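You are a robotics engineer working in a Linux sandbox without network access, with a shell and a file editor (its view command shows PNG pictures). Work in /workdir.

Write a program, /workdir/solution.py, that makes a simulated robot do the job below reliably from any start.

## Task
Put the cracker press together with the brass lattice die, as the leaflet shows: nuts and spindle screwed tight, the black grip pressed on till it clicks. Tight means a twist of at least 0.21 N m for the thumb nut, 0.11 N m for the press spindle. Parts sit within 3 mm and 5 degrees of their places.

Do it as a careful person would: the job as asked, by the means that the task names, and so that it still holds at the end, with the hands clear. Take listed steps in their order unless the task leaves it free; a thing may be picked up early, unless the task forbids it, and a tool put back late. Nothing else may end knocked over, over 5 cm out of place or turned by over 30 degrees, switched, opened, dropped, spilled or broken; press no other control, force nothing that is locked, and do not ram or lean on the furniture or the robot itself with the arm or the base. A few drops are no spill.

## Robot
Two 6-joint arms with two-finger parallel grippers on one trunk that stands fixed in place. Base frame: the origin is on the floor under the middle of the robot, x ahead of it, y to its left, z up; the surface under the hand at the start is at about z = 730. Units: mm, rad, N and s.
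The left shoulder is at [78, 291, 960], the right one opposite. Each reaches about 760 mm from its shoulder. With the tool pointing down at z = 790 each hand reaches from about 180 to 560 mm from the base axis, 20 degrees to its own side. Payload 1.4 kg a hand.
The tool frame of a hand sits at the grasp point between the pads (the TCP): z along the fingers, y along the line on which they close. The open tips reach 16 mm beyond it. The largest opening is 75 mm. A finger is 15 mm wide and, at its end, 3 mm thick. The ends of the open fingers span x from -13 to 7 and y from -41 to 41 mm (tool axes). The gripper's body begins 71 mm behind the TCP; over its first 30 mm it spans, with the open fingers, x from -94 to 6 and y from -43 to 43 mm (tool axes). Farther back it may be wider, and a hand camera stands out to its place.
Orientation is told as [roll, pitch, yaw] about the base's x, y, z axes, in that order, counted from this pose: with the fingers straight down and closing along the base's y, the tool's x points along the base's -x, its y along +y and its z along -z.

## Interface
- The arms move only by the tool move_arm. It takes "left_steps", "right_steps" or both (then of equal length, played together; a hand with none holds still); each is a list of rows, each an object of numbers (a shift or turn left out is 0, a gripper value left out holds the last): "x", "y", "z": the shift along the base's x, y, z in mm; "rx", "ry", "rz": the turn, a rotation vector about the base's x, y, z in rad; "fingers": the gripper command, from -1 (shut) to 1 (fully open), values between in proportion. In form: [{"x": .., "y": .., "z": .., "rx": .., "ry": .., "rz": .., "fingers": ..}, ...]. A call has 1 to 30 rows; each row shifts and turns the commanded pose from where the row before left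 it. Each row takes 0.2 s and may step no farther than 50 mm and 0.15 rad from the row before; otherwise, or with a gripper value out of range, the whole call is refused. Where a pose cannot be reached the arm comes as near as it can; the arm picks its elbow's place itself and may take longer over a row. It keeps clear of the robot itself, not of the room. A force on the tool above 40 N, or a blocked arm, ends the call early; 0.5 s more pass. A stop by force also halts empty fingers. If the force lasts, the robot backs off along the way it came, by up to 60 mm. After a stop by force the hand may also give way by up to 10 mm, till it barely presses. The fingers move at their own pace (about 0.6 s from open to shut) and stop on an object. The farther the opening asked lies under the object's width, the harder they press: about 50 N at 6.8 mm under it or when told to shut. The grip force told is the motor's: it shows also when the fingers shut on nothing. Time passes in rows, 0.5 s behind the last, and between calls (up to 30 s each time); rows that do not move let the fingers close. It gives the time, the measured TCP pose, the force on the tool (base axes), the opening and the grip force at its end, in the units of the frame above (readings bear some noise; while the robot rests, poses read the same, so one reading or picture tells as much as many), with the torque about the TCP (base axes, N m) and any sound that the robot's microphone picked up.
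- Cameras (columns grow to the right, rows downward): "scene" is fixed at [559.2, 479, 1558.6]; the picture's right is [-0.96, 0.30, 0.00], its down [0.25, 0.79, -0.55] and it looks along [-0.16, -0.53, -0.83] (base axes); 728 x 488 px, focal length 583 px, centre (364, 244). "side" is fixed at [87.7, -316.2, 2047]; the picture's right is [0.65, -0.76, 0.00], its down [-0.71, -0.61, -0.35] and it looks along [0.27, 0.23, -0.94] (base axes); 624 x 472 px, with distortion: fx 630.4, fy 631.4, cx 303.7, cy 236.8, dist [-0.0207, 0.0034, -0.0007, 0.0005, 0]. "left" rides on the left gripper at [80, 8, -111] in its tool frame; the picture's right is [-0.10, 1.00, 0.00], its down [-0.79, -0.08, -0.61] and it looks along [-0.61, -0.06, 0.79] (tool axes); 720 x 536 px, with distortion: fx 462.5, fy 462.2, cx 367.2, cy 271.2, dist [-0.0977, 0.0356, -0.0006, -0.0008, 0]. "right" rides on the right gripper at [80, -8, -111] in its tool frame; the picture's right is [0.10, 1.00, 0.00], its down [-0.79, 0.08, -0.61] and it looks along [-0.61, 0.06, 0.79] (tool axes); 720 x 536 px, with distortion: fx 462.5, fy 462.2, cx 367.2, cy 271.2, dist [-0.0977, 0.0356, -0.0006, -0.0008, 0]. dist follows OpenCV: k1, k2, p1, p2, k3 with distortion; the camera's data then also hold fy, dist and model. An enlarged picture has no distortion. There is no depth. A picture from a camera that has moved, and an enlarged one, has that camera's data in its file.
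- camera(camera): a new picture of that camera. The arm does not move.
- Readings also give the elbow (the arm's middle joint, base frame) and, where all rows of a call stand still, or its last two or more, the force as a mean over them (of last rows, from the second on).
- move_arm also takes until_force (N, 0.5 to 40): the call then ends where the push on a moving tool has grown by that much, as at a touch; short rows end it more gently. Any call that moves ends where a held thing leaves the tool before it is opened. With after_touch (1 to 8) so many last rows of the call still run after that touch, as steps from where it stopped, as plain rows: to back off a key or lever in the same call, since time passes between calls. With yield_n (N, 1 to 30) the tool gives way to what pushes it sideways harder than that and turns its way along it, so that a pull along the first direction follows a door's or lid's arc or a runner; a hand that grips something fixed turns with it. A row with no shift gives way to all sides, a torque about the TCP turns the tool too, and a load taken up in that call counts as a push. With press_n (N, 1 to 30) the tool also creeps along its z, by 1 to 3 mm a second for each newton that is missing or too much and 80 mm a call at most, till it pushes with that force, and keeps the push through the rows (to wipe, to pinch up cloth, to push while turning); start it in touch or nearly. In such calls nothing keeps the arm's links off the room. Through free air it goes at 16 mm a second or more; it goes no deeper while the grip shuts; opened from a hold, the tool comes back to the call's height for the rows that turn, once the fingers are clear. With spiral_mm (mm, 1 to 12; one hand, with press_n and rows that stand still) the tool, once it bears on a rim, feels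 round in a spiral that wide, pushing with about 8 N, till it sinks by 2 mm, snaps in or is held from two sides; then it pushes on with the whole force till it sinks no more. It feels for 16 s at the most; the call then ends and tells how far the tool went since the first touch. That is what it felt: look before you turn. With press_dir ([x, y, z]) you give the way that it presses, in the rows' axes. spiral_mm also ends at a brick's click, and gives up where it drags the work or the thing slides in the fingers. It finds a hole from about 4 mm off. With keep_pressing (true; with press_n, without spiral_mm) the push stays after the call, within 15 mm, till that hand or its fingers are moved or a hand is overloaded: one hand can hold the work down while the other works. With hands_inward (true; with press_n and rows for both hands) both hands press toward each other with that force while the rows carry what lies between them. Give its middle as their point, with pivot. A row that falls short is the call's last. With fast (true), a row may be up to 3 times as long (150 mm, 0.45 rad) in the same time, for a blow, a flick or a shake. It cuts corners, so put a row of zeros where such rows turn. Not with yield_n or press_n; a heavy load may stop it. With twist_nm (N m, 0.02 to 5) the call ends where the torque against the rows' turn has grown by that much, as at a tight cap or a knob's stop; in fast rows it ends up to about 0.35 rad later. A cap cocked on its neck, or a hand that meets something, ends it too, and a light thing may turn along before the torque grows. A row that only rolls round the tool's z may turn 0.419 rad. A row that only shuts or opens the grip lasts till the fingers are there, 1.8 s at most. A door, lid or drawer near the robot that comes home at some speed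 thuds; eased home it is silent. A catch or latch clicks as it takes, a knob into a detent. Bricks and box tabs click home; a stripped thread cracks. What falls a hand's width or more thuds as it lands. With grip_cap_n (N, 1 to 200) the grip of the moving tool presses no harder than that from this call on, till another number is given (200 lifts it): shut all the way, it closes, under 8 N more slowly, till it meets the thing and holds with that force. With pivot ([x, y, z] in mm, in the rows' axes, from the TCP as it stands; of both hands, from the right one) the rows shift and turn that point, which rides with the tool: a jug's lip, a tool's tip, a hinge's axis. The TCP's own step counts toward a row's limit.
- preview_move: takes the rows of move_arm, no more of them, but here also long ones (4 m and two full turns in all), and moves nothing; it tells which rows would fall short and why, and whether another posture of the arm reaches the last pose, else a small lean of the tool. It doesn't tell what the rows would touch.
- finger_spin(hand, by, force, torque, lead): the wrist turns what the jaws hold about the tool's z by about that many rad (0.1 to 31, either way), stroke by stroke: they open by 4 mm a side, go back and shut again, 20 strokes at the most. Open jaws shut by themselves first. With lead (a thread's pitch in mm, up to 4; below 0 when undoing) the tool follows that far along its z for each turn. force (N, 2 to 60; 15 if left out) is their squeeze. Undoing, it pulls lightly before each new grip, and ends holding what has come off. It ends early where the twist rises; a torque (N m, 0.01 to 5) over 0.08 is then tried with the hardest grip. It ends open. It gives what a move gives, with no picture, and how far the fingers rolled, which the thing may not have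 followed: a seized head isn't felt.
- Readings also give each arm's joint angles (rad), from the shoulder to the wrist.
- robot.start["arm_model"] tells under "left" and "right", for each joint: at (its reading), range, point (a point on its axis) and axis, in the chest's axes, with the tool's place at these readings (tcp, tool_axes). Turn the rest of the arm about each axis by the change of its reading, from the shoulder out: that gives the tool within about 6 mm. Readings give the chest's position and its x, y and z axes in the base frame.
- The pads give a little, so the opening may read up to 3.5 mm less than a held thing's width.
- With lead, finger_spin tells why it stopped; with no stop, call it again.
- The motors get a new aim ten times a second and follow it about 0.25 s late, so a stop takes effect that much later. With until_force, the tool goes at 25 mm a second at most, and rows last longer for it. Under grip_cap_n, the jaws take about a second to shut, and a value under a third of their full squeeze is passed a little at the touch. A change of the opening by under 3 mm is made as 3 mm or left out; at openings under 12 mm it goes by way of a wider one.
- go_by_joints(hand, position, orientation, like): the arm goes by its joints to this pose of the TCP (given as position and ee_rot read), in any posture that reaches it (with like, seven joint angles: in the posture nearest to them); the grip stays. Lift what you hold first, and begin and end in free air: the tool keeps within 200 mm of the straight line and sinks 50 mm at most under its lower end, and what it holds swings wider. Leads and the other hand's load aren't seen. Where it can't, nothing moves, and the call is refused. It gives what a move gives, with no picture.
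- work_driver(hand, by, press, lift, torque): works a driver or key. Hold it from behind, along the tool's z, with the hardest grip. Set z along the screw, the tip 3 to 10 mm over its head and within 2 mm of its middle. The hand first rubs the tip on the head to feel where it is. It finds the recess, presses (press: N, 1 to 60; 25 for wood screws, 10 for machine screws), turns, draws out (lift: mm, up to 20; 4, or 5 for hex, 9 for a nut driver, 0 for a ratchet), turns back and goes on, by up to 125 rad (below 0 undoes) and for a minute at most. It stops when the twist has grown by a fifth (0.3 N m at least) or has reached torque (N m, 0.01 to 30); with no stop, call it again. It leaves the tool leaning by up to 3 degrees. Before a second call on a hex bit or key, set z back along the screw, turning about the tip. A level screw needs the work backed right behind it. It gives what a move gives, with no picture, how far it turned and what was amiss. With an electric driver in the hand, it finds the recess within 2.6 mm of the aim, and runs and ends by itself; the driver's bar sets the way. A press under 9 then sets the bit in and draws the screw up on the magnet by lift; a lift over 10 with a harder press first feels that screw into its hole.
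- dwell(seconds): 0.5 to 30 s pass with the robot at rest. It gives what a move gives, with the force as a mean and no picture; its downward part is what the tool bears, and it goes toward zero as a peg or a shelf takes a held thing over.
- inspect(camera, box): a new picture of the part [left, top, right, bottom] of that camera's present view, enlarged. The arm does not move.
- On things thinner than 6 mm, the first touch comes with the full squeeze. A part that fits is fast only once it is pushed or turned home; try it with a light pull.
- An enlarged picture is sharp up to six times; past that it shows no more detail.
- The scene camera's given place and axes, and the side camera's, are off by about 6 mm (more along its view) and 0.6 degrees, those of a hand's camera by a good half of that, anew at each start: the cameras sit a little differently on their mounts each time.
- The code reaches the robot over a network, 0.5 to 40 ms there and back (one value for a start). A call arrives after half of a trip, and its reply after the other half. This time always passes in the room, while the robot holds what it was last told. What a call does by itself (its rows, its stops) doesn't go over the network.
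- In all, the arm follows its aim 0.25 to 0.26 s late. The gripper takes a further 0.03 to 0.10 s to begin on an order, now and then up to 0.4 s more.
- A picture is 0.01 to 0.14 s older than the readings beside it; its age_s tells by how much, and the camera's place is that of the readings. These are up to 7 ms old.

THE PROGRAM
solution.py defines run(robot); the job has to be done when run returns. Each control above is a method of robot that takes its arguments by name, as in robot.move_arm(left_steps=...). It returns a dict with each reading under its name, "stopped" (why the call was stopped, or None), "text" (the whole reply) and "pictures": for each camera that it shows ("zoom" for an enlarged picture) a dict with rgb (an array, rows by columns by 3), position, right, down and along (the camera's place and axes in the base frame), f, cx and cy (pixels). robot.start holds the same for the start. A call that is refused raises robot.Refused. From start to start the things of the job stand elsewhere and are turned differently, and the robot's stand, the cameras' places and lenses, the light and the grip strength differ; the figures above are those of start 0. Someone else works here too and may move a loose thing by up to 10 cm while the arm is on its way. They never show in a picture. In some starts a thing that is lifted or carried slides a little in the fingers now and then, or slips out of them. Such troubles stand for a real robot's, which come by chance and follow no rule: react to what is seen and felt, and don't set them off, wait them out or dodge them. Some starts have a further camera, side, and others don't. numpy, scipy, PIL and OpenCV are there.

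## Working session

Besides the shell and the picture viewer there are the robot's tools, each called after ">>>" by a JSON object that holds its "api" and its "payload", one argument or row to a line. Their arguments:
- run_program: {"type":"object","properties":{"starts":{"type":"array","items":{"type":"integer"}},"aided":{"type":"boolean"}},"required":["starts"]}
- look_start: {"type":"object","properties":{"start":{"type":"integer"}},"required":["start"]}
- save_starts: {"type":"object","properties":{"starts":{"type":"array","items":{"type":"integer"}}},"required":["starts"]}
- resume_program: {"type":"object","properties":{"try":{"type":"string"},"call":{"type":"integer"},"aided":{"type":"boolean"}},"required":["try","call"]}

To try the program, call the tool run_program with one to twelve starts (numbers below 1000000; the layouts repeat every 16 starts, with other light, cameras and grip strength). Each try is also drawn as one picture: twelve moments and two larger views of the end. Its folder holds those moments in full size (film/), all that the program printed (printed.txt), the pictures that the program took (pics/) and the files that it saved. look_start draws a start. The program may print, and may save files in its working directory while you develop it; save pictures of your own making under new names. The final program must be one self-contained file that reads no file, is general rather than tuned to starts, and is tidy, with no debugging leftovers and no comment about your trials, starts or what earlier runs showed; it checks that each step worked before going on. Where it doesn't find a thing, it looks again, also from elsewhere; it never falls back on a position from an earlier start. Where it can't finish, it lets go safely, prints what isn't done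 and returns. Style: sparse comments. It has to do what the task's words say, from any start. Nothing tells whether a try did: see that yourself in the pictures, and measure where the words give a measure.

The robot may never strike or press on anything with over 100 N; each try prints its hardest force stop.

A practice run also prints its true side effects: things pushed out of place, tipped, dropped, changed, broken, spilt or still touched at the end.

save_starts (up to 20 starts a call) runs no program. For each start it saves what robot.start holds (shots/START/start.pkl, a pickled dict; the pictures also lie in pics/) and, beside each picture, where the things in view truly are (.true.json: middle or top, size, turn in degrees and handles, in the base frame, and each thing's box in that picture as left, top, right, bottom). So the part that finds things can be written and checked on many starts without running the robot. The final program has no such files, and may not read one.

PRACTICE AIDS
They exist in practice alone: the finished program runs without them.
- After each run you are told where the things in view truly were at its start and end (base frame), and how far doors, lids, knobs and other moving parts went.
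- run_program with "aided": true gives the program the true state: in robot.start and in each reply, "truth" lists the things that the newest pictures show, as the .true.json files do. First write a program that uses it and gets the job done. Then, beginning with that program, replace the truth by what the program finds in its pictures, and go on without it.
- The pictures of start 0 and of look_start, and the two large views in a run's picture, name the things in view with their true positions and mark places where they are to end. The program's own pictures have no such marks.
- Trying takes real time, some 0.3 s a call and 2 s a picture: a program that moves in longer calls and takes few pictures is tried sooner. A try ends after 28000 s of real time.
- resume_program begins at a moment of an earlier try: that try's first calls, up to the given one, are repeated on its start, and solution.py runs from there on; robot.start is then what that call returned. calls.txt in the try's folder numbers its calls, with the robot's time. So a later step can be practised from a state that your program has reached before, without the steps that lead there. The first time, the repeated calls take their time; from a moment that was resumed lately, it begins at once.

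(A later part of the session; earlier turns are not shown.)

```bash
cd /workdir; cat src/b_parts.py; tail -20 solution.py; cat build.py
```

```text
# ---------------------------------------------------------------- the press

PAD = np.array([0.0, 0.0, 13.0])
ROD = 60.0

STAND = [blank(slab(55, 85, 0, 14)), slab(37.9, 77.8, 60.5, 72, [(0, 0, 20.2)]),
         *[disc(12.5, 13, 62, y=y) for y in (ROD, -ROD)], *[disc(3.7, 72, 208.4, y=y) for y in (ROD, -ROD)]]
YOKED = STAND + [slab(15, 76, 177, 189, [(0, ROD, 4.75), (0, -ROD, 4.75), (0, 0, 6.8)])]


class Kind:
    """A part: its shape (upright, foot at z = 0), its looks, how it is gripped and where it belongs on the stand."""

    width = pad = seat = entry = weight = drop = sides = lies = pitch = tight = play = 0
    squeeze, depth, tilt, sunk, least, farther = 200, PAD[2], rad(25), 3, 0.52, 1.3
    marks = ends = leans = ()
    reversible = False

    def __init__(self, name, shape, **facts):
        self.name, self.shape, self.plain = name, shape, self
        self.__dict__.update(facts)
        self.cloud = np.vstack([s.skin(5) for s in shape if s.opaque])
        self.low, self.high = self.cloud.min(0), self.cloud.max(0)
        self.height, self.middle = self.high[2], (self.low + self.high) / 2
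        self.size = max(self.high - self.low)
        self.hover = min(self.height - self.pad, 20) + 25

    def held_at(self, pad, width):
        """The same part, gripped elsewhere."""
        other = object.__new__(Kind)
        vars(other).update(vars(self), pad=pad, width=width)
        return other

    def distance(self, P):
        return np.min([s.distance(P) for s in self.shape if s.opaque], axis=0)

    def apparent(self, T, eye):
        """Where the part seems to be from a hand's camera, as its rounded rims make it look small."""
        away = apply(T, self.middle) - eye
        return shift(*self.farther * away[:2] / norm(away)) @ T

    @cached_property
    def core(self):
        P = np.mgrid[tuple(slice(a + 1.5, b, 2.5) for a, b in zip(self.low, self.high))].reshape(3, -1).T
        P = P[self.distance(P) < -1.2]
        return P[::len(P) // 150 + 1]

    def __reduce__(self):  # DEV
        return next(k for k, v in globals().items() if v is self.plain)  # DEV


def die_shape():
    return [disc(19.5, 0, 8), disc(29, 8, 16), disc(22.4, 16, 32), disc(21.3, 32, 34.2)]


def lobes(r, z):
    points = ring_points(r, z, 36)
    points[:, :2] *= 1 + 0.04 * np.cos(np.arange(36) * pi / 3)[:, None]
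    return wire([*points, points[0]])


def streaks(r, z0, z1, n):
    return [wire(ends) for ends in zip(ring_points(r, z0, n), ring_points(r, z1, n))]


def ridges(r, levels):
    return [wire([*ring_points(r, z, 8), (r, 0, z)]) for z in levels]


# Tints: logarithms of brightness, red over green and green over blue, against the board's.
BRASS, STEEL, BLACK = (-0.45, 0.12, 0.62), (-0.15, -0.13, -0.26), (-0.92, -0.15, -0.3)

DIE = Kind("lattice die", die_shape(), tint=BRASS,
           width=44.6, pad=26, seat=64, entry=8, weight=3.3, leans=[1.97], ends=[(12, 58)])
STAR = Kind("star die", die_shape(), tint=STEEL)
RING = Kind("sealing ring", [disc(29, 0, 8, 23.2)], tint=(-0.45, 0.55, 0.3),
            width=58, pad=6.2, seat=80, entry=18, squeeze=4, reversible=True)
BARREL = Kind("barrel", [disc(27, 0, 80, 23)], tint=(-0.45, 0.02, 0.0),
              width=54, pad=60, seat=88, entry=10, weight=3.0, leans=[pi / 2], reversible=True)
PISTON = Kind("piston", [disc(22, 0, 26), disc(9, 26, 50)], tint=(0.05, -0.14, -0.25),
              width=18, pad=44, seat=98, entry=70, weight=0.7, drop=21, leans=[pi / 2, 2.06], ends=[(19, 44)])
COLLAR = Kind("collar", [disc(22.3, 0, 6, 12), disc(29, 6, 15, 12)], tint=BLACK, farther=3.4,
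              width=58, pad=11.5, seat=162, entry=6, weight=0.8, leans=[pi / 2], ends=[(8.5, 58)])
YOKE = Kind("yoke", [slab(76, 15, 0, 12, [(ROD, 0, 4.75), (-ROD, 0, 4.75), (0, 0, 6.8)])], tint=(-0.9, 0.8, -0.24),
            width=30, pad=6.5, seat=177, entry=32.5, weight=4.0, sides=2, play=0.13)
NUT = Kind("thumb nut", [disc(9, 0, 3, 4.2), disc(14.8, 3, 14, 4.2)], tint=BRASS, least=0.34, farther=2.2,
           width=29.4, pad=8.5, seat=189, entry=20.5, weight=0.7, drop=7.3, pitch=1.25, tight=0.21,
           turn_at=13.5, turn_depth=2, turn_tilts=rad([72, 80, 65]), leans=[pi / 2], ends=[(6, 29.4)])
SPINDLE = Kind("spindle", [disc(5.9, 0, 21), disc(14, 21, 42), disc(6, 42, 58)], tint=STEEL, least=0.3, farther=1.8,
               marks=streaks(14, 22, 41, 14) + streaks(6, 44, 57, 7) + ridges(6.4, range(2, 19, 3)),
               width=28, pad=31.5, seat=168, entry=23.5, weight=1.2, depth=8, tilt=rad(65), drop=11, sunk=4.5,
               pitch=1.75, tight=0.11, turn_at=38, turn_depth=6, turn_tilts=rad([57, 50, 65, 42]),
               lies=pi / 2, ends=[(9, 12), (51, 12)])
GRIP = Kind("grip", [disc(12.7, 0, 16), blank(prism(ring_points(26.5, 0, 12), 16.7, 26.4)),
                     blank(prism(ring_points(23, 0, 12), 26, 29.4)),
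                     lobes(27.2, 16.7), lobes(27.2, 26.4), lobes(24.3, 29.5)],
            tint=BLACK, least=0.5, farther=1.8, width=54, pad=21.5, seat=212, entry=14, weight=0.5,
            leans=[0.88, pi / 2], ends=[(7, 25.4)])
SOCKET = Kind("socket", [disc(14.2, 0, 22, 6.6)], tint=(-0.4, 0.08, 0.1))
FRAME = Kind("press stand", STAND)
LEAFLET = Kind("leaflet", [Solid([(x, y, z) for x, z in ((148, 0), (330, 270), (360, 270), (360, 0))
                                  for y in (-218, 218)])])
PARTS = [BARREL, RING, PISTON, COLLAR, DIE, STAR, GRIP, YOKE, SOCKET, NUT, NUT, SPINDLE]


class Thing:
    def __init__(self, kind, T, merit=1.0):
        self.kind, self.T, self.merit, self.examined = kind, T, merit, False

    @property
    def middle(self):
        return apply(self.T, self.kind.middle)

    @property
    def least(self):
        """The merit with which it counts as seen again."""
        return 0.8 * np.clip(self.merit, 0.3, self.kind.least)

    def clearance(self, P, enough):
        """The least distance to the points, which are given as rows x, y, z."""
        reach = abs(self.T[:3, :3]) @ (self.kind.high - self.kind.middle) + enough
        for i, mid in zip((2, 1, 0), self.middle[::-1]):
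            P = P[:, abs(P[i] - mid) < reach[i]]
            if not P.size:
                return enough
        return self.kind.distance((P.T - self.T[:3, 3]) @ self.T[:3, :3]).min()

    def overlaps(self, other):
        return other.clearance(apply(self.T, self.kind.cloud).T, 0) < -3.5
                        raise Stopped('staged')
    def survey(s,*a):
        _survey(s,*a); k=getattr(s,'last',None)
        if k:
            ts=s.robot.nuts if k is NUT else [s.robot.truth[NM[k]]]
            P('TRUE',k.name,[([int(x) for x in np.array(t['centre'])-s.true0],t.get('tilt')) for t in ts],'SEEN',[(round(float(t.merit),2),s.where(t)) for t in s.loose if t.kind is k])
    def handle(s,kind):
        arm,last=s.fetch(kind,s.seat(kind)); s.put_back(arm)
    def steps(s):
        for n,(name,step) in enumerate(_steps(s)):
            if n in (0,1,2,3,4,5,6,7,8,10): yield name,step
        yield 'grip',partial(s.handle,GRIP)
for _n in "take survey handle steps".split(): setattr(Job,_n,vars(J)[_n])
def run(robot):
    cv2.setNumThreads(1); spy=Spy(robot); job=Job(spy); n=int(os.getcwd().split('start')[-1]); job.rng=np.random.default_rng(n)
    c=spy.truth['star die']['centre']; job.true0=np.array([c[0]+135,c[1]-240,742])
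    job.todo=[[DIE,PISTON,COLLAR,NUT],[BARREL,PISTON,COLLAR,GRIP],[DIE,RING,YOKE,NUT,GRIP],[DIE,PISTON,NUT,GRIP]][n%4]
    try: job.work()
    except Exception: P(traceback.format_exc()); print("error")
    P('END',spy.n,job.now['time_s'],time.process_time())
import glob,sys
def text(files): return "\n\n".join(open(f).read().strip("\n")+"\n" for f in files)
src=sorted(glob.glob('/workdir/src/[a-z]_*.py'))
open('/workdir/dev/core.py','w').write(text(src))
if len(sys.argv)>1 and sys.argv[1]=='final': open('/workdir/solution.py','w').write(__import__('re').sub(r'\n\n\n+( +)',r'\n\n\1',''.join(l for l in text(src).splitlines(True) if '# DEV' not in l)))
elif len(sys.argv)>1: open('/workdir/solution.py','w').write("import sys\nsys.path.insert(0,'/workdir/dev')\n"+open(sys.argv[1]).read())
```

>>> {"api": "run_program", "payload": {
  "starts": [0,1,2,3,4,5,6,11],
  "aided": true
}}

```text
start 0: the program ran to its end; ended at 1023 s after 692 calls; force stops 0; side effects: none; picture: runs/057_start0/film.png
truly, at the start (base frame, mm): lattice die middle [470.0, 151.0, 759.0], turned -80.0 degrees; sealing ring middle [377.0, 47.0, 746.0], turned -108.0 degrees; press barrel middle [562.0, 120.0, 782.0], turned 165.0 degrees; piston middle [482.0, 56.0, 767.0], turned -55.0 degrees; barrel collar middle [560.0, 209.0, 749.0], turned 80.0 degrees; press yoke middle [355.0, -85.0, 748.0], turned -90.0 degrees; thumb nut middle [582.0, -108.0, 749.0], turned 52.0 degrees; thumb nut middle [326.0, -324.0, 749.0], turned 76.0 degrees; press spindle middle [598.0, -206.0, 756.0], turned -47.0 degrees; hand grip middle [404.0, -342.0, 757.0], turned -16.0 degrees; star die middle [350.0, 165.0, 759.0], turned -90.0 degrees; press stand middle [485.0, -75.0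, 847.0], turned -90.0 degrees; plywood work board middle [570.0, -75.0, 747.0], turned -90.0 degrees; leaflet middle [734.0, -75.0, 875.0], turned -90.0 degrees
truly, at the end (base frame, mm): lattice die middle [484.0, -76.0, 823.0], turned 139.0 degrees; sealing ring middle [484.0, -76.0, 826.0], turned -161.0 degrees; press barrel middle [485.0, -75.0, 870.0], turned 135.0 degrees; piston middle [484.0, -74.0, 865.0], turned -63.0 degrees; barrel collar middle [484.0, -75.0, 911.0], turned 113.0 degrees; press yoke middle [484.0, -74.0, 925.0], turned -90.0 degrees; thumb nut middle [485.0, -135.0, 945.0], turned 36.0 degrees; thumb nut middle [485.0, -15.0, 945.0], turned 119.0 degrees; press spindle middle [506.0, -297.0, 756.0], turned 3.0 degrees; hand grip middle [403.0, -323.0, 757.0], turned -16.0 degrees; star die middle [350.0, 165.0, 759.0], turned -90.0 degrees; orange t-shirt middle [560.0, -528.0, 752.0], its own corners (two of the hem, then the upper outer ends) [[583.0, -579.0, 733.0], [554.0, -524.0, 732.0], [622.0, -496.0, 731.0], [445.0, -572.0, 731.0]], the middle of its top edge [525.0, -483.0, 732.0], 22% lying open

start 1: the program ran to its end; ended at 1113 s after 718 calls; force stops 0; side effects: none; picture: runs/057_start1/film.png
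truly, at the start (base frame, mm): lattice die middle [441.0, 287.0, 759.0], turned -16.0 degrees; sealing ring middle [312.0, 172.0, 746.0], turned -26.0 degrees; press barrel middle [565.0, 175.0, 782.0], turned -90.0 degrees; piston middle [465.0, 175.0, 767.0], turned -90.0 degrees; barrel collar middle [585.0, 260.0, 749.0], turned -157.0 degrees; press yoke middle [368.0, 43.0, 748.0], turned 82.0 degrees; thumb nut middle [336.0, -88.0, 749.0], turned -148.0 degrees; thumb nut middle [325.0, -292.0, 740.0], turned 25.0 degrees; press spindle middle [404.0, -225.0, 756.0], turned 158.0 degrees; hand grip middle [523.0, -277.0, 757.0], turned 40.0 degrees; press stand middle [485.0, 25.0, 847.0], turned -90.0 degrees; star die middle [350.0, 265.0, 759.0], turned -90.0 degrees; plywood work board middle [570.0, 25.0, 747.0], turned -90.0 degrees
truly, at the end (base frame, mm): lattice die middle [485.0, 25.0, 823.0], turned -16.0 degrees; sealing ring middle [484.0, 26.0, 826.0], turned -4.0 degrees; press barrel middle [484.0, 25.0, 870.0], turned -80.0 degrees; piston middle [484.0, 26.0, 865.0], turned -70.0 degrees; barrel collar middle [485.0, 24.0, 911.0], turned -117.0 degrees; press yoke middle [485.0, 25.0, 925.0], turned 90.0 degrees; thumb nut middle [485.0, 85.0, 945.0], turned -117.0 degrees; thumb nut middle [485.0, -35.0, 945.0], turned 142.0 degrees; press spindle middle [405.0, -222.0, 756.0], turned 72.0 degrees; hand grip middle [330.0, -106.0, 757.0], turned -163.0 degrees; star die middle [350.0, 265.0, 759.0], turned -90.0 degrees; orange t-shirt middle [560.0, -428.0, 752.0], its own corners (two of the hem, then the upper outer ends) [[583.0, -479.0, 733.0], [554.0, -424.0, 732.0], [622.0, -396.0, 731.0], [445.0, -472.0, 731.0]], the middle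 of its top edge [525.0, -383.0, 732.0], 22% lying open; folded teal t-shirt middle [443.0, -727.0, 761.0], turned -89.0 degrees; folded teal t-shirt middle [454.0, -734.0, 740.0], turned -91.0 degrees

start 2: the program ran to its end; ended at 2189 s after 1287 calls; force stops 0; side effects: none; picture: runs/057_start2/film.png
truly, at the start (base frame, mm): lattice die middle [465.0, 222.0, 759.0], turned 168.0 degrees; sealing ring middle [384.0, 89.0, 746.0], turned 100.0 degrees; press barrel middle [579.0, 178.0, 782.0], turned 55.0 degrees; piston middle [485.0, 111.0, 767.0], turned -19.0 degrees; barrel collar middle [582.0, 267.0, 749.0], turned 6.0 degrees; press yoke middle [355.0, -35.0, 748.0], turned -90.0 degrees; thumb nut middle [367.0, -286.0, 749.0], turned 60.0 degrees; thumb nut middle [605.0, -114.0, 749.0], turned -8.0 degrees; press spindle middle [540.0, -278.0, 756.0], turned -15.0 degrees; hand grip middle [441.0, -156.0, 757.0], turned -12.0 degrees; star die middle [350.0, 215.0, 759.0], turned -90.0 degrees; press stand middle [485.0, -25.0, 847.0], turned -90.0 degrees; orange t-shirt middle [560.0, -478.0, 752.0], its own corners (two of the hem, then the upper outer ends) [[583.0, -529.0, 733.0], [554.0, -474.0, 732.0], [622.0, -446.0, 731.0], [445.0, -522.0, 731.0]], the middle of its top edge [525.0, -433.0, 732.0], 22% lying open; plywood work board middle [570.0, -25.0, 747.0], turned -90.0 degrees; folded teal t-shirt middle [443.0, -777.0, 761.0], turned -89.0 degrees; folded teal t-shirt middle [454.0, -784.0, 740.0], turned -91.0 degrees
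truly, at the end (base frame, mm): lattice die middle [485.0, -25.0, 823.0], turned 162.0 degrees; sealing ring middle [484.0, -26.0, 826.0], turned 41.0 degrees; press barrel middle [485.0, -25.0, 870.0], turned 10.0 degrees; piston middle [484.0, -25.0, 865.0], turned -33.0 degrees; barrel collar middle [486.0, -26.0, 911.0], turned -39.0 degrees; press yoke middle [485.0, -24.0, 925.0], turned -90.0 degrees; thumb nut middle [485.0, 35.0, 945.0], turned 97.0 degrees; thumb nut middle [485.0, -85.0, 945.0], turned 83.0 degrees; press spindle middle [541.0, -275.0, 756.0], turned 74.0 degrees; hand grip middle [404.0, -207.0, 768.0], turned 85.0 degrees; star die middle [350.0, 215.0, 759.0], turned -90.0 degrees; orange t-shirt middle [560.0, -478.0, 752.0], its own corners (two of the hem, then the upper outer ends) [[583.0, -529.0, 733.0], [554.0, -474.0, 732.0], [622.0, -446.0, 731.0], [445.0, -522.0, 731.0]], the middle of its top edge [525.0, -433.0, 732.0], 22% lying open

start 3: the program ran to its end; ended at 1475 s after 929 calls; force stops 0; side effects: none; picture: runs/057_start3/film.png
truly, at the start (base frame, mm): lattice die middle [474.0, 311.0, 759.0], turned -90.0 degrees; sealing ring middle [311.0, 147.0, 746.0], turned -28.0 degrees; press barrel middle [590.0, 93.0, 782.0], turned 94.0 degrees; piston middle [390.0, 150.0, 767.0], turned 84.0 degrees; barrel collar middle [540.0, 174.0, 749.0], turned 2.0 degrees; press yoke middle [330.0, 8.0, 748.0], turned 80.0 degrees; thumb nut middle [335.0, -163.0, 749.0], turned -136.0 degrees; thumb nut middle [598.0, -14.0, 749.0], turned -80.0 degrees; press spindle middle [410.0, -134.0, 756.0], turned -112.0 degrees; hand grip middle [526.0, -136.0, 757.0], turned 102.0 degrees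; star die middle [350.0, 265.0, 759.0], turned -90.0 degrees; press stand middle [485.0, 25.0, 847.0], turned -90.0 degrees; orange t-shirt middle [560.0, -428.0, 752.0], its own corners (two of the hem, then the upper outer ends) [[583.0, -479.0, 733.0], [554.0, -424.0, 732.0], [622.0, -396.0, 731.0], [445.0, -472.0, 731.0]], the middle of its top edge [525.0, -383.0, 732.0], 22% lying open; folded teal t-shirt middle [443.0, -727.0, 761.0], turned -89.0 degrees; folded teal t-shirt middle [454.0, -734.0, 740.0], turned -91.0 degrees; plywood work board middle [570.0, 25.0, 747.0], turned -90.0 degrees
truly, at the end (base frame, mm): lattice die middle [484.0, 24.0, 823.0], turned 146.0 degrees; sealing ring middle [484.0, 25.0, 826.0], turned 0.0 degrees; press barrel middle [484.0, 25.0, 870.0], turned 123.0 degrees; piston middle [484.0, 24.0, 865.0], turned 81.0 degrees; barrel collar middle [484.0, 26.0, 911.0], turned -21.0 degrees; press yoke middle [484.0, 26.0, 925.0], turned 90.0 degrees; thumb nut middle [485.0, 85.0, 945.0], turned -70.0 degrees; thumb nut middle [485.0, -35.0, 945.0], turned -103.0 degrees; press spindle middle [407.0, -133.0, 756.0], turned 159.0 degrees; hand grip middle [482.0, -177.0, 757.0], turned 92.0 degrees; star die middle [350.0, 265.0, 759.0], turned -90.0 degrees; orange t-shirt middle [560.0, -428.0, 752.0], its own corners (two of the hem, then the upper outer ends) [[583.0, -479.0, 733.0], [554.0, -424.0, 732.0], [622.0, -396.0, 731.0], [445.0, -472.0, 731.0]], the middle of its top edge [525.0, -383.0, 732.0], 22% lying open; folded teal t-shirt middle [443.0, -727.0, 761.0], turned -89.0 degrees; folded teal t-shirt middle [454.0, -734.0, 740.0], turned -91.0 degrees

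start 4: the program ran to its end; ended at 930 s after 638 calls; force stops 0; side effects: none; picture: runs/057_start4/film.png
truly, at the start (base frame, mm): lattice die middle [593.0, -35.0, 759.0], turned -179.0 degrees; sealing ring middle [343.0, 81.0, 746.0], turned -170.0 degrees; press barrel middle [546.0, 54.0, 782.0], turned 1.0 degrees; piston middle [458.0, 210.0, 767.0], turned 120.0 degrees; barrel collar middle [552.0, 215.0, 749.0], turned 25.0 degrees; press yoke middle [339.0, -38.0, 748.0], turned 55.0 degrees; thumb nut middle [411.0, -264.0, 749.0], turned -77.0 degrees; thumb nut middle [422.0, -212.0, 749.0], turned -90.0 degrees; press spindle middle [571.0, -148.0, 756.0], turned -118.0 degrees; hand grip middle [541.0, -340.0, 757.0], turned 97.0 degrees; star die middle [350.0, 165.0, 759.0], turned -90.0 degrees; press stand middle [485.0, -75.0, 847.0], turned -90.0 degrees; plywood work board middle [570.0, -75.0, 747.0], turned -90.0 degrees
truly, at the end (base frame, mm): lattice die middle [485.0, -75.0, 823.0], turned 122.0 degrees; sealing ring middle [485.0, -76.0, 826.0], turned 133.0 degrees; press barrel middle [485.0, -75.0, 870.0], turned 25.0 degrees; piston middle [485.0, -76.0, 865.0], turned 76.0 degrees; barrel collar middle [485.0, -75.0, 911.0], turned 24.0 degrees; press yoke middle [485.0, -74.0, 925.0], turned 90.0 degrees; thumb nut middle [486.0, -15.0, 945.0], turned -39.0 degrees; thumb nut middle [485.0, -135.0, 945.0], turned -84.0 degrees; press spindle middle [479.0, -251.0, 756.0], turned 89.0 degrees; hand grip middle [526.0, -325.0, 757.0], turned 97.0 degrees; star die middle [350.0, 165.0, 759.0], turned -90.0 degrees; orange t-shirt middle [560.0, -528.0, 752.0], its own corners (two of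 the hem, then the upper outer ends) [[583.0, -579.0, 733.0], [554.0, -524.0, 732.0], [622.0, -496.0, 731.0], [445.0, -572.0, 731.0]], the middle of its top edge [525.0, -483.0, 732.0], 22% lying open

start 5: the program ran to its end; ended at 1142 s after 721 calls; force stops 0; side effects: none; picture: runs/057_start5/film.png
truly, at the start (base frame, mm): lattice die middle [310.0, 83.0, 759.0], turned 35.0 degrees; sealing ring middle [477.0, -170.0, 746.0], turned 101.0 degrees; press barrel middle [585.0, 71.0, 782.0], turned 3.0 degrees; piston middle [465.0, 125.0, 767.0], turned -90.0 degrees; barrel collar middle [567.0, 152.0, 749.0], turned 51.0 degrees; press yoke middle [342.0, -56.0, 748.0], turned 79.0 degrees; thumb nut middle [482.0, -238.0, 749.0], turned 178.0 degrees; thumb nut middle [606.0, -273.0, 749.0], turned -70.0 degrees; press spindle middle [409.0, -143.0, 756.0], turned -5.0 degrees; hand grip middle [459.0, -316.0, 757.0], turned -49.0 degrees; star die middle [350.0, 215.0, 759.0], turned -90.0 degrees; orange t-shirt middle [560.0, -478.0, 752.0], its own corners (two of the hem, then the upper outer ends) [[583.0, -529.0, 733.0], [554.0, -474.0, 732.0], [622.0, -446.0, 731.0], [445.0, -522.0, 731.0]], the middle of its top edge [525.0, -433.0, 732.0], 22% lying open; folded teal t-shirt middle [443.0, -777.0, 761.0], turned -89.0 degrees; folded teal t-shirt middle [454.0, -784.0, 740.0], turned -91.0 degrees
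truly, at the end (base frame, mm): lattice die middle [486.0, -25.0, 823.0], turned -16.0 degrees; sealing ring middle [485.0, -25.0, 826.0], turned 102.0 degrees; press barrel middle [486.0, -25.0, 870.0], turned 10.0 degrees; piston middle [486.0, -24.0, 865.0], turned -117.0 degrees; barrel collar middle [485.0, -25.0, 911.0], turned 143.0 degrees; press yoke middle [485.0, -24.0, 925.0], turned 90.0 degrees; thumb nut middle [486.0, -85.0, 945.0], turned -155.0 degrees; thumb nut middle [484.0, 35.0, 945.0], turned -32.0 degrees; press spindle middle [409.0, -141.0, 756.0], turned 84.0 degrees; hand grip middle [380.0, -275.0, 757.0], turned -22.0 degrees; star die middle [350.0, 215.0, 759.0], turned -90.0 degrees; orange t-shirt middle [560.0, -478.0, 752.0], its own corners (two of the hem, then the upper outer ends) [[583.0, -529.0, 733.0], [554.0, -474.0, 732.0], [622.0, -446.0, 731.0], [445.0, -522.0, 731.0]], the middle of its top edge [525.0, -433.0, 732.0], 22% lying open

start 6: the program ran to its end; ended at 1502 s after 842 calls; force stops 0; side effects: none; picture: runs/057_start6/film.png
truly, at the start (base frame, mm): lattice die middle [479.0, 271.0, 759.0], turned 84.0 degrees; sealing ring middle [351.0, -10.0, 746.0], turned 19.0 degrees; press barrel middle [503.0, 168.0, 782.0], turned 125.0 degrees; piston middle [371.0, 166.0, 767.0], turned -35.0 degrees; barrel collar middle [616.0, 321.0, 749.0], turned -112.0 degrees; press yoke middle [517.0, -210.0, 748.0], turned -8.0 degrees; thumb nut middle [507.0, -275.0, 749.0], turned 103.0 degrees; thumb nut middle [297.0, -225.0, 749.0], turned -103.0 degrees; press spindle middle [409.0, -213.0, 756.0], turned -171.0 degrees; hand grip middle [589.0, -37.0, 757.0], turned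 -88.0 degrees; star die middle [350.0, 265.0, 759.0], turned -90.0 degrees; orange t-shirt middle [560.0, -428.0, 752.0], its own corners (two of the hem, then the upper outer ends) [[583.0, -479.0, 733.0], [554.0, -424.0, 732.0], [622.0, -396.0, 731.0], [445.0, -472.0, 731.0]], the middle of its top edge [525.0, -383.0, 732.0], 22% lying open; folded teal t-shirt middle [443.0, -727.0, 761.0], turned -89.0 degrees; folded teal t-shirt middle [454.0, -734.0, 740.0], turned -91.0 degrees
truly, at the end (base frame, mm): lattice die middle [484.0, 25.0, 823.0], turned 173.0 degrees; sealing ring middle [482.0, 24.0, 836.0], turned -143.0 degrees; press barrel middle [556.0, 157.0, 782.0], turned 122.0 degrees; piston middle [371.0, 166.0, 767.0], turned -35.0 degrees; barrel collar middle [616.0, 321.0, 749.0], turned -112.0 degrees; press yoke middle [517.0, -210.0, 748.0], turned -8.0 degrees; thumb nut middle [507.0, -275.0, 749.0], turned 103.0 degrees; thumb nut middle [297.0, -225.0, 749.0], turned -103.0 degrees; press spindle middle [408.0, -210.0, 756.0], turned 101.0 degrees; hand grip middle [589.0, -37.0, 757.0], turned -88.0 degrees; star die middle [350.0, 265.0, 759.0], turned -90.0 degrees; orange t-shirt middle [560.0, -428.0, 752.0], its own corners (two of the hem, then the upper outer ends) [[583.0, -479.0, 733.0], [554.0, -424.0, 732.0], [622.0, -396.0, 731.0], [445.0, -472.0, 731.0]], the middle of its top edge [525.0, -383.0, 732.0], 22% lying open; folded teal t-shirt middle [443.0, -727.0, 761.0], turned -89.0 degrees; folded teal t-shirt middle [454.0, -734.0, 740.0], turned -91.0 degrees

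start 11: the program ran to its end; ended at 1143 s after 710 calls; force stops 0; side effects: none; picture: runs/057_start11/film.png
truly, at the start (base frame, mm): lattice die middle [445.0, 265.0, 759.0], turned -90.0 degrees; sealing ring middle [365.0, 170.0, 746.0], turned -90.0 degrees; press barrel middle [565.0, 175.0, 782.0], turned -90.0 degrees; piston middle [473.0, 162.0, 767.0], turned 115.0 degrees; barrel collar middle [587.0, 65.0, 749.0], turned 77.0 degrees; press yoke middle [319.0, 48.0, 748.0], turned 71.0 degrees; thumb nut middle [352.0, -63.0, 749.0], turned 33.0 degrees; thumb nut middle [503.0, -210.0, 749.0], turned -11.0 degrees; press spindle middle [506.0, -278.0, 756.0], turned -145.0 degrees; hand grip middle [421.0, -104.0, 757.0], turned 86.0 degrees; star die middle [350.0, 265.0, 759.0], turned -90.0 degrees; orange t-shirt middle [560.0, -428.0, 752.0], its own corners (two of the hem, then the upper outer ends) [[583.0, -479.0, 733.0], [554.0, -424.0, 732.0], [622.0, -396.0, 731.0], [445.0, -472.0, 731.0]], the middle of its top edge [525.0, -383.0, 732.0], 22% lying open; folded teal t-shirt middle [443.0, -727.0, 761.0], turned -89.0 degrees; folded teal t-shirt middle [454.0, -734.0, 740.0], turned -91.0 degrees
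truly, at the end (base frame, mm): lattice die middle [484.0, 26.0, 823.0], turned 56.0 degrees; sealing ring middle [485.0, 26.0, 826.0], turned -68.0 degrees; press barrel middle [485.0, 26.0, 870.0], turned -135.0 degrees; piston middle [484.0, 26.0, 865.0], turned 113.0 degrees; barrel collar middle [486.0, 25.0, 911.0], turned 145.0 degrees; press yoke middle [486.0, 24.0, 925.0], turned 90.0 degrees; thumb nut middle [485.0, -35.0, 945.0], turned 157.0 degrees; thumb nut middle [485.0, 85.0, 945.0], turned 28.0 degrees; press spindle middle [504.0, -280.0, 756.0], turned -138.0 degrees; hand grip middle [330.0, -225.0, 757.0], turned 113.0 degrees; star die middle [350.0, 265.0, 759.0], turned -90.0 degrees; orange t-shirt middle [560.0, -428.0, 752.0], its own corners (two of the hem, then the upper outer ends) [[583.0, -479.0, 733.0], [554.0, -424.0, 732.0], [622.0, -396.0, 731.0], [445.0, -472.0, 731.0]], the middle of its top edge [525.0, -383.0, 732.0], 22% lying open; folded teal t-shirt middle [443.0, -727.0, 761.0], turned -89.0 degrees; folded teal t-shirt middle [454.0, -734.0, 740.0], turned -91.0 degrees
```

```bash
cd /workdir; for k in 0 1 2 3 4 5 6 11; do echo "--- $k"; grep -E "STAGED|TRUE|TROUBLE|PRINT|Error|^shunt" runs/057_start$k/log.txt | cut -c1-210; done
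```

```text
--- 0
STAGED lattice die 91 15 [-25, -175, 29, 91]
TROUBLE staged 63 105.8
TRUE lattice die [([-5, -215, 17], 180)] SEEN [(0.73, [-4, -215, 17, 180])]
shunt 8.241663232347063 12 [-150, -150, 26, 112]
STAGED collar 70 15 [50, 250, 28, 70]
TROUBLE staged 289 423.2
TRUE collar [([43, 227, 7], 0)] SEEN [(0.87, [42, 226, 8, 0])]
shunt 8.01051576504104 9 [25, -225, 14, 90]
TROUBLE the right arm fell short 457 673.7
TRUE collar [([-1, 0, 169], 0)] SEEN []
TROUBLE the grip is not where it was 529 795.1
TRUE collar [([-1, 0, 169], 0)] SEEN []
--- 1
STAGED barrel 84 15 [-100, 150, 31, 83]
TROUBLE staged 160 244.1
TRUE barrel [([-106, 149, 27], 90)] SEEN [(0.49, [-105, 149, 27, 90])]
STAGED piston 70 15 [-25, 175, 29, 70]
TROUBLE staged 320 517.3
TRUE piston [([-8, 175, 22], 90)] SEEN [(0.58, [-7, 175, 22, 90])]
STAGED collar 70 15 [0, 175, 28, 70]
TROUBLE staged 450 733.6
TRUE collar [([-14, 144, 7], 0)] SEEN [(0.86, [-15, 145, 8, 0])]
STAGED grip 107 60 [-150, -175, 29, 107]
TROUBLE staged 671 1033.3
TRUE grip [([-172, -124, 19], 45)] SEEN [(0.51, [-172, -125, 19, 47])]
--- 2
STAGED lattice die 93 35 [-75, 200, 29, 92]
TROUBLE staged 63 99.1
TRUE lattice die [([-64, 235, 17], 180)] SEEN [(0.71, [-64, 235, 17, 180])]
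shunt 7.31197888080599 12 [-150, -175, 26, 112]
TROUBLE the right arm fell short 216 368.5
TRUE lattice die [([-1, -1, 81], 0)] SEEN []
TROUBLE the right arm fell short 480 738.8
TRUE lattice die [([0, 0, 81], 0)] SEEN []
shunt 9.94865482571906 6 [-150, -150, 15, 90]
STAGED grip 115 85 [-125, -175, 29, 115]
TROUBLE staged 679 1093.7
TRUE grip [([-153, -158, 15], 180)] SEEN [(0.77, [-153, -159, 15, 180])]
shunt 7.0338428829769795 7 [-75, -175, 26, 90]
TROUBLE the grip is not where it was 734 1215.0
TRUE grip [([-81, -182, 26], 90)] SEEN []
TROUBLE the grip is nowhere to be seen 826 1369.8
TRUE grip [([-81, -182, 26], 90)] SEEN []
TROUBLE the grip is nowhere to be seen 918 1530.5
TRUE grip [([-81, -182, 26], 90)] SEEN []
TROUBLE the grip is nowhere to be seen 1010 1691.6
TRUE grip [([-81, -182, 26], 90)] SEEN []
TROUBLE the grip is nowhere to be seen 1102 1853.4
TRUE grip [([-81, -182, 26], 90)] SEEN []
TROUBLE the grip is nowhere to be seen 1194 2015.8
TRUE grip [([-81, -182, 26], 90)] SEEN []
TROUBLE the grip is nowhere to be seen 1286 2178.7
PRINT Stopped, as the grip is nowhere to be seen. Not done: grip
--- 3
TROUBLE stopped in row 5 (left hand): the held thing left the tool; the commanded pose is now the measured one 52 90.3
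STAGED lattice die 89 35 [-50, 200, 29, 89]
TROUBLE staged 110 196.5
TRUE lattice die [([-40, 240, 17], 180)] SEEN [(0.71, [-35, 240, 17, 180])]
shunt 8.231026587932142 12 [-25, -250, 26, 112]
TROUBLE the left arm fell short 304 491.9
TRUE lattice die [([-1, 0, 81], 0)] SEEN []
TROUBLE stopped in row 6 (left hand): the held thing left the tool; the commanded pose is now the measured one 480 745.5
TRUE lattice die [([-1, 0, 81], 0)] SEEN []
STAGED grip 82 15 [0, -200, 26, 81]
TROUBLE staged 619 938.9
TRUE grip [([-2, -194, 26], 90)] SEEN []
TROUBLE the grip is nowhere to be seen 712 1096.1
TRUE grip [([-2, -194, 26], 90)] SEEN []
TROUBLE the grip is nowhere to be seen 804 1253.4
TRUE grip [([-2, -194, 26], 90)] SEEN [(0.36, [-6, -194, 26, 90])]
--- 4
TROUBLE the right arm fell short 64 104.9
STAGED piston 111 85 [-50, 150, 21, 111]
TROUBLE staged 238 330.2
TRUE piston [([-48, 141, 22], 90)] SEEN [(0.64, [-49, 141, 22, 90])]
STAGED collar 85 15 [-25, 250, 29, 85]
TROUBLE staged 343 504.2
TRUE collar [([-12, 253, 29], 90)] SEEN [(0.61, [-15, 254, 29, 90])]
shunt 6.199286883729255 9 [0, -175, 14, 90]
TROUBLE the right arm fell short 502 755.2
TRUE collar [([0, 0, 169], 0)] SEEN []
--- 5
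STAGED barrel 106 85 [-150, 125, 37, 105]
TROUBLE staged 122 183.7
TRUE barrel [([-154, 116, 27], 90)] SEEN [(0.32, [-153, 118, 27, 90])]
STAGED piston 98 60 [-25, 175, 22, 98]
TROUBLE staged 284 460.9
TRUE piston [([-29, 165, 22], 90)] SEEN [(0.59, [-27, 165, 22, 90])]
STAGED collar 100 35 [-25, 175, 30, 99]
TROUBLE staged 385 637.6
TRUE collar [([-38, 136, 7], 0)] SEEN [(0.89, [-36, 136, 8, 0])]
STAGED grip 89 15 [-100, -250, 26, 89]
TROUBLE staged 601 940.4
TRUE grip [([-101, -252, 26], 90)] SEEN [(0.47, [-102, -251, 26, 90])]
--- 6
STAGED lattice die 70 15 [0, 250, 30, 70]
TROUBLE staged 62 102.5
TRUE lattice die [([-9, 214, 17], 0)] SEEN [(0.83, [-7, 214, 17, 0])]
STAGED sealing ring 70 15 [-150, -25, 29, 70]
TROUBLE staged 156 247.6
TRUE sealing ring [([-157, -45, 4], 0)] SEEN [(0.95, [-157, -44, 4, 0])]
TROUBLE the sealing ring does not sit right 241 401.5
TRUE sealing ring [([0, 1, 95], 14)] SEEN [(0.86, [2, 1, 94, 14])]
TROUBLE the sealing ring does not sit right 321 541.5
TRUE sealing ring [([-3, -1, 94], 22)] SEEN []
TROUBLE the sealing ring is nowhere to be seen 425 727.9
TRUE sealing ring [([-3, -1, 94], 22)] SEEN []
TROUBLE the sealing ring is nowhere to be seen 529 918.7
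TRUE sealing ring [([-3, -1, 94], 22)] SEEN []
TROUBLE the sealing ring is nowhere to be seen 633 1109.1
TRUE sealing ring [([-3, -1, 94], 22)] SEEN []
TROUBLE the sealing ring is nowhere to be seen 737 1301.0
TRUE sealing ring [([-3, -1, 94], 22)] SEEN []
TROUBLE the sealing ring is nowhere to be seen 841 1492.4
PRINT Stopped, as the sealing ring is nowhere to be seen. Not done: set in the sealing ring; set in the barrel; set in the piston; set in the collar; lay the spindle ready; put the yoke on; start a thumb nut; g
--- 11
STAGED lattice die 83 15 [-75, 200, 30, 82]
TROUBLE staged 62 104.3
TRUE lattice die [([-54, 233, 17], 180)] SEEN [(0.7, [-55, 233, 17, 180])]
shunt 7.95091892305029 12 [-75, 200, 26, 112]
STAGED piston 84 35 [-25, 175, 25, 83]
TROUBLE staged 257 400.3
TRUE piston [([-34, 166, 20], 118)] SEEN [(0.71, [-35, 167, 21, 122])]
shunt 15.119669475303146 19 [-100, 150, 22, 90]
STAGED thumb nut 83 35 [-150, -25, 15, 82]
TROUBLE staged 498 784.7
TRUE thumb nut [([-134, -24, 14], 90), ([18, -235, 7], 0)] SEEN [(0.72, [20, -235, 7, 0]), (0.49, [-134, -25, 15, 90])]
STAGED grip 112 60 [-75, -175, 29, 112]
TROUBLE staged 628 981.4
TRUE grip [([-103, -151, 15], 180)] SEEN [(0.75, [-102, -152, 15, 180])]
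shunt 6.396064602433906 7 [-150, -225, 26, 90]
```

```bash
cd /workdir; awk '/STAGED sealing/{f=1} f{print}' runs/057_start6/log.txt | cut -c1-230 | head -90; cat tmp/s.py; ls runs/057_start6 | head -80 | tr '\n' ' '
```

```text
STAGED sealing ring 70 15 [-150, -25, 29, 70]
TROUBLE staged 156 247.6
  seated sealing ring 0.25 [-0.3  -0.13 -0.68 -0.13 -0.23 -0.  ]
  seated sealing ring 0.25 [-0.16 -0.2  -1.11  0.27 -0.37  0.  ]
  seated sealing ring 0.61 [-1.45 -0.29 -5.45 -0.24 -2.38  0.  ]
  seated sealing ring 0.22 [ 0.17 -0.14 -0.27  0.25 -0.17 -0.  ]
survey [('piston', 0.79, -113, 142, 25, 0), ('collar', 0.74, 133, 294, 8, 0), ('ar die', 0.7, -132, 241, 17, 0), ('grip', 0.77, 104, -63, 15, 0), ('yoke', 0.99, 30, -235, 6, 0), ('socket', 0.76, 79, -150, 11, 0), ('mb nut', 0.71, 
TRUE sealing ring [([-157, -45, 4], 0)] SEEN [(0.95, [-157, -44, 4, 0])]
examine sealing ring 1.09 [-159, -47, 4, 0] gone []
plan sealing ring left 3.4 [20. 20.]
  seen sealing ring 0.69 [ 0.05 -0.31  1.79 -0.38 -0.18 -0.06]
  at [-1.65  0.46  0.35  0.16  0.56 -0.53]
  seen sealing ring 0.68 [ 1.23  0.75  0.07 -0.27 -0.01 -0.01]
  at [-1.93  0.36  0.62  0.15  0.46 -0.33]
  gap sealing ring 57.4 6.4
  load sealing ring 0.53 0.53 0 [-2.75 -0.61 -0.17 -0.14  0.29  0.05] 57.4
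  load sealing ring 0.52 0.52 0.8 [-0.3   0.32  0.35  0.44 -0.3  -0.17] 56.8
  load sealing ring 0.22 0.52 0.78 [-0.73  0.3   2.75  0.73 18.74 -0.16] 56.8
    err [ 2.07  0.34  9.42 -0.7  18.68 -0.04] [-8.3  7.2 -1. ]
  load sealing ring 0.18 0.72 0.76 [12.39 -0.57  4.23 -0.21  1.42  0.2 ] 56.0
    err [-1.08  0.29 -7.41  0.25 -0.    0.32] [0.9 0.7 2.1]
      LAG 229 [ -8.2  -0.2 -26.1] [ 2.2 -2.3 -6.5] [0.69 0.63 1.61 0.36 2.02 0.62]
  seated sealing ring 0.21 [-0.26  0.51 -4.42 -0.92 -0.96  0.  ]
  seated sealing ring 0.3 [ 0.68 -0.19  1.95 -0.2   0.25 -0.  ]
  seated sealing ring 0.27 [ 0.35  0.64  2.47 -0.74  0.18 -0.  ]
  seated sealing ring 0.29 [ 0.82  0.74  2.96 -0.22  0.31  0.  ]
  seated sealing ring 0.24 [-0.15  0.09 -0.18  0.07 -0.23 -0.  ]
TROUBLE the sealing ring does not sit right 241 401.5
survey [('piston', 0.79, -112, 143, 25, 0), ('collar', 0.74, 134, 294, 8, 0), ('ar die', 0.7, -131, 242, 17, 0), ('grip', 0.77, 104, -63, 15, 0), ('yoke', 0.99, 30, -236, 6, 0), ('socket', 0.76, 79, -151, 11, 0), ('mb nut', 0.71, 
TRUE sealing ring [([0, 1, 95], 14)] SEEN [(0.86, [2, 1, 94, 14])]
examine sealing ring 0 [2, 1, 94, 14] gone []
plan sealing ring right 7.0 [60.51 75.  ]
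  seen sealing ring 0.62 [ 0.03  0.27  0.46 -3.82 -0.89  1.67]
  at [-0.67 -1.14 -1.23 -0.34 -0.06  0.06]
  seen sealing ring 0.68 [ 0.7  -0.37  0.86  0.02  0.22 -0.05]
  at [ 0.47 -0.09  0.06 -0.38 -0.1   0.01]
  gap sealing ring 57.7 3.4
  load sealing ring 0.51 0.51 0.74 [-0.7   0.04  0.78 -0.08 -0.08  0.28] 57.7
  load sealing ring 0.48 0.48 0.66 [-0.43  0.61  0.26 -0.02  0.17  0.07] 57.7
  load sealing ring 0.27 0.49 0.69 [  1.51  -0.11   1.16   0.07 -16.18   0.13] 57.7
    err [  0.35   0.84  10.19   6.17 -15.04   0.49] [-0.2 -0.2  2. ]
  load sealing ring 0.24 0.24 0.67 [0. 0. 0. 0. 0. 0.] 57.1
    err [ 1.67  0.66  5.17 -0.38 -1.23 -0.4 ] [-1.3 -0.8  2.5]
      turn 0 [1.96 0.37 4.97] [-3.4 -1.3  1.6]
      turn 1 [2.54 0.11 4.44] [-5.9 -3.1  5.3]
      turn 2 [2.48 0.05 4.17] [-7.1 -4.9  6.4]
      turn 3 [4.14 0.26 4.04] [-6.5 -3.7  4.2]
  load sealing ring 0.24 0.4 0.69 [ 2.64 -0.    2.69  0.07 -2.7  -0.08] 56.5
    err [ 4.05  1.25  1.23  0.02 -3.57  0.09] [3.  2.1 2.5]
  seated sealing ring 0.34 [ 0.19  0.33 -0.48  0.36  0.08  0.  ]
  seated sealing ring 0.4 [ 0.17 -0.96  1.57  0.2   0.24 -0.  ]
  seated sealing ring 0.37 [-0.36  0.24 -0.53 -0.13 -0.54  0.  ]
  seated sealing ring 0.42 [-0.76  0.06 -2.18 -0.08 -0.57  0.  ]
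  seated sealing ring 0.43 [-0.5  -0.03 -1.21  0.51 -0.67  0.  ]
TROUBLE the sealing ring does not sit right 321 541.5
  seated sealing ring 0.41 [-0.64 -0.81 -0.68  0.65 -0.48  0.  ]
  seated sealing ring 0.35 [-0.27 -0.13 -1.03  0.34 -0.47  0.  ]
  seated sealing ring 0.42 [-0.17 -0.75 -0.33  0.75 -0.14 -0.  ]
  seated sealing ring 0.43 [-0.61  0.17 -1.24  0.11 -0.62 -0.  ]
survey [('piston', 0.79, -111, 143, 25, 0), ('collar', 0.74, 136, 294, 8, 0), ('ar die', 0.7, -131, 243, 17, 0), ('grip', 0.77, 104, -63, 15, 0), ('yoke', 0.99, 30, -235, 6, 0), ('socket', 0.76, 78, -151, 11, 0), ('mb nut', 0.71, 
survey [('piston', 0.79, -111, 143, 25, 0), ('collar', 0.74, 135, 295, 8, 0), ('ar die', 0.7, -131, 242, 17, 0), ('grip', 0.77, 104, -63, 15, 0), ('yoke', 0.99, 30, -235, 6, 0), ('socket', 0.76, 79, -150, 11, 0), ('mb nut', 0.71, 
survey [('piston', 0.79, -112, 143, 25, 0), ('collar', 0.74, 135, 293, 8, 0), ('ar die', 0.7, -131, 242, 17, 0), ('grip', 0.77, 104, -63, 15, 0), ('yoke', 0.99, 29, -235, 6, 0), ('socket', 0.76, 78, -150, 11, 0), ('mb nut', 0.71, 
TRUE sealing ring [([-3, -1, 94], 22)] SEEN []
TROUBLE the sealing ring is nowhere to be seen 425 727.9
  seated sealing ring 0.4 [ 0.21 -0.95  1.54  0.1   0.38  0.  ]
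  seated sealing ring 0.37 [-0.36  0.24 -0.4   0.01 -0.61  0.  ]
  seated sealing ring 0.39 [-0.12 -0.68 -0.74  0.67 -0.5   0.  ]
  seated sealing ring 0.4 [-0.35 -0.11 -1.45  0.2  -0.76  0.  ]
survey [('piston', 0.79, -111, 143, 25, 0), ('collar', 0.74, 136, 294, 8, 0), ('ar die', 0.7, -130, 242, 17, 0), ('grip', 0.77, 104, -63, 15, 0), ('yoke', 0.99, 29, -235, 6, 0), ('socket', 0.76, 78, -151, 11, 0), ('mb nut', 0.71, 
survey [('piston', 0.79, -111, 143, 25, 0), ('collar', 0.74, 131, 295, 8, 0), ('ar die', 0.7, -130, 243, 17, 0), ('grip', 0.77, 104, -64, 15, 0), ('yoke', 0.99, 30, -235, 6, 0), ('socket', 0.76, 78, -151, 11, 0), ('mb nut', 0.71, 
survey [('piston', 0.79, -111, 143, 25, 0), ('collar', 0.74, 132, 295, 8, 0), ('ar die', 0.7, -131, 243, 17, 0), ('grip', 0.77, 103, -63, 15, 0), ('yoke', 0.99, 29, -236, 6, 0), ('socket', 0.76, 79, -151, 11, 0), ('mb nut', 0.71, 
TRUE sealing ring [([-3, -1, 94], 22)] SEEN []
TROUBLE the sealing ring is nowhere to be seen 529 918.7
  seated sealing ring 0.45 [-0.62 -0.83 -0.61  0.66 -0.49  0.  ]
  seated sealing ring 0.43 [-0.35 -0.19 -1.33  0.83 -0.52  0.  ]
  seated sealing ring 0.41 [-0.78  0.02 -2.08 -0.13 -0.59  0.  ]
  seated sealing ring 0.39 [-0.45 -0.07 -1.18  0.36 -0.82  0.  ]
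survey [('piston', 0.79, -111, 143, 25, 0), ('collar', 0.74, 136, 295, 8, 0), ('ar die', 0.7, -130, 242, 17, 0), ('grip', 0.77, 104, -64, 15, 0), ('yoke', 0.99, 29, -235, 6, 0), ('socket', 0.76, 78, -151, 11, 0), ('mb nut', 0.71, 
survey [('piston', 0.79, -111, 143, 25, 0), ('collar', 0.74, 135, 294, 8, 0), ('ar die', 0.7, -130, 243, 17, 0), ('grip', 0.77, 104, -63, 15, 0), ('yoke', 0.99, 30, -235, 6, 0), ('socket', 0.76, 78, -151, 11, 0), ('mb nut', 0.71, 
survey [('piston', 0.79, -111, 143, 25, 0), ('collar', 0.74, 134, 293, 8, 0), ('ar die', 0.7, -130, 243, 17, 0), ('grip', 0.77, 103, -63, 15, 0), ('yoke', 0.99, 30, -235, 6, 0), ('socket', 0.76, 78, -151, 11, 0), ('mb nut', 0.71, 
TRUE sealing ring [([-3, -1, 94], 22)] SEEN []
TROUBLE the sealing ring is nowhere to be seen 633 1109.1
  seated sealing ring 0.42 [-0.64 -0.79 -0.56  0.55 -0.63  0.  ]
  seated sealing ring 0.33 [-0.29  0.26 -0.19 -0.06 -0.39  0.  ]
  seated sealing ring 0.39 [-0.15 -0.69 -0.59  0.61 -0.24  0.  ]
  seated sealing ring 0.38 [-0.46 -0.05 -1.34  0.48 -0.78 -0.  ]
survey [('piston', 0.79, -111, 143, 25, 0), ('collar', 0.74, 136, 294, 8, 0), ('ar die', 0.7, -130, 242, 17, 0), ('grip', 0.77, 103, -63, 15, 0), ('yoke', 0.99, 29, -235, 6, 0), ('socket', 0.76, 78, -151, 11, 0), ('mb nut', 0.71, 
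survey [('piston', 0.79, -111, 143, 25, 0), ('collar', 0.74, 134, 294, 8, 0), ('ar die', 0.7, -131, 242, 17, 0), ('grip', 0.77, 104, -63, 15, 0), ('yoke', 0.99, 29, -235, 6, 0), ('socket', 0.76, 78, -151, 11, 0), ('mb nut', 0.71, 
survey [('piston', 0.79, -111, 143, 25, 0), ('collar', 0.74, 134, 294, 8, 0), ('ar die', 0.7, -130, 242, 17, 0), ('grip', 0.77, 104, -64, 15, 0), ('yoke', 0.99, 29, -235, 6, 0), ('socket', 0.76, 79, -151, 11, 0), ('mb nut', 0.71, 
TRUE sealing ring [([-3, -1, 94], 22)] SEEN []
import sys
sys.path.insert(0,'/workdir/dev')
from dbg import *
d=sys.argv[1]; fs=sorted(glob.glob(f'/workdir/runs/{d}*/v*.pkl'))
a,b=int(sys.argv[2]),int(sys.argv[3])
fs=[f for f in fs if a<=int(os.path.basename(f)[1:].split('_')[0])<=b]
cols=int(sys.argv[4]) if len(sys.argv)>4 else 3
sheet(fs,cols,1500//cols)
calls.txt ck_00.pkl ck_01.pkl ck_02.pkl film film.png log.txt pics printed.txt s0040_survey.pkl s0043_examine.pkl s0098_survey.pkl s0101_examine.pkl s0134_examine.pkl s0193_survey.pkl s0196_examine.pkl s0265_survey.pkl s0271_examine.pkl s0357_survey.pkl s0391_survey.pkl s0425_survey.pkl s0461_survey.pkl s0495_survey.pkl s0529_survey.pkl s0565_survey.pkl s0599_survey.pkl s0633_survey.pkl s0669_survey.pkl s0703_survey.pkl s0737_survey.pkl s0773_survey.pkl s0807_survey.pkl s0841_survey.pkl solution.py v0047_seen.pkl v0052_seen.pkl v0058_load.pkl v0071_seated.pkl v0074_seated.pkl v0077_seated.pkl v0080_seated.pkl v0105_seen.pkl v0114_seen.pkl v0118_load.pkl v0120_load.pkl v0124_load.pkl v0126_load.pkl v0128_load.pkl v0132_seated.pkl v0138_seen.pkl v0145_seen.pkl v0152_load.pkl v0166_seated.pkl v0169_seated.pkl v0172_seated.pkl v0175_seated.pkl v0200_seen.pkl v0208_seen.pkl v0215_load.pkl v0217_load.pkl v0224_load.pkl v0226_load.pkl v0230_seated.pkl v0232_seated.pkl v0235_seated.pkl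 v0238_seated.pkl v0241_seated.pkl v0275_seen.pkl v0285_seen.pkl v0290_load.pkl v0292_load.pkl v0296_load.pkl v0298_load.pkl v0304_load.pkl v0308_seated.pkl v0312_seated.pkl v0315_seated.pkl v0318_seated.pkl v0321_seated.pkl v0330_seated.pkl 
```

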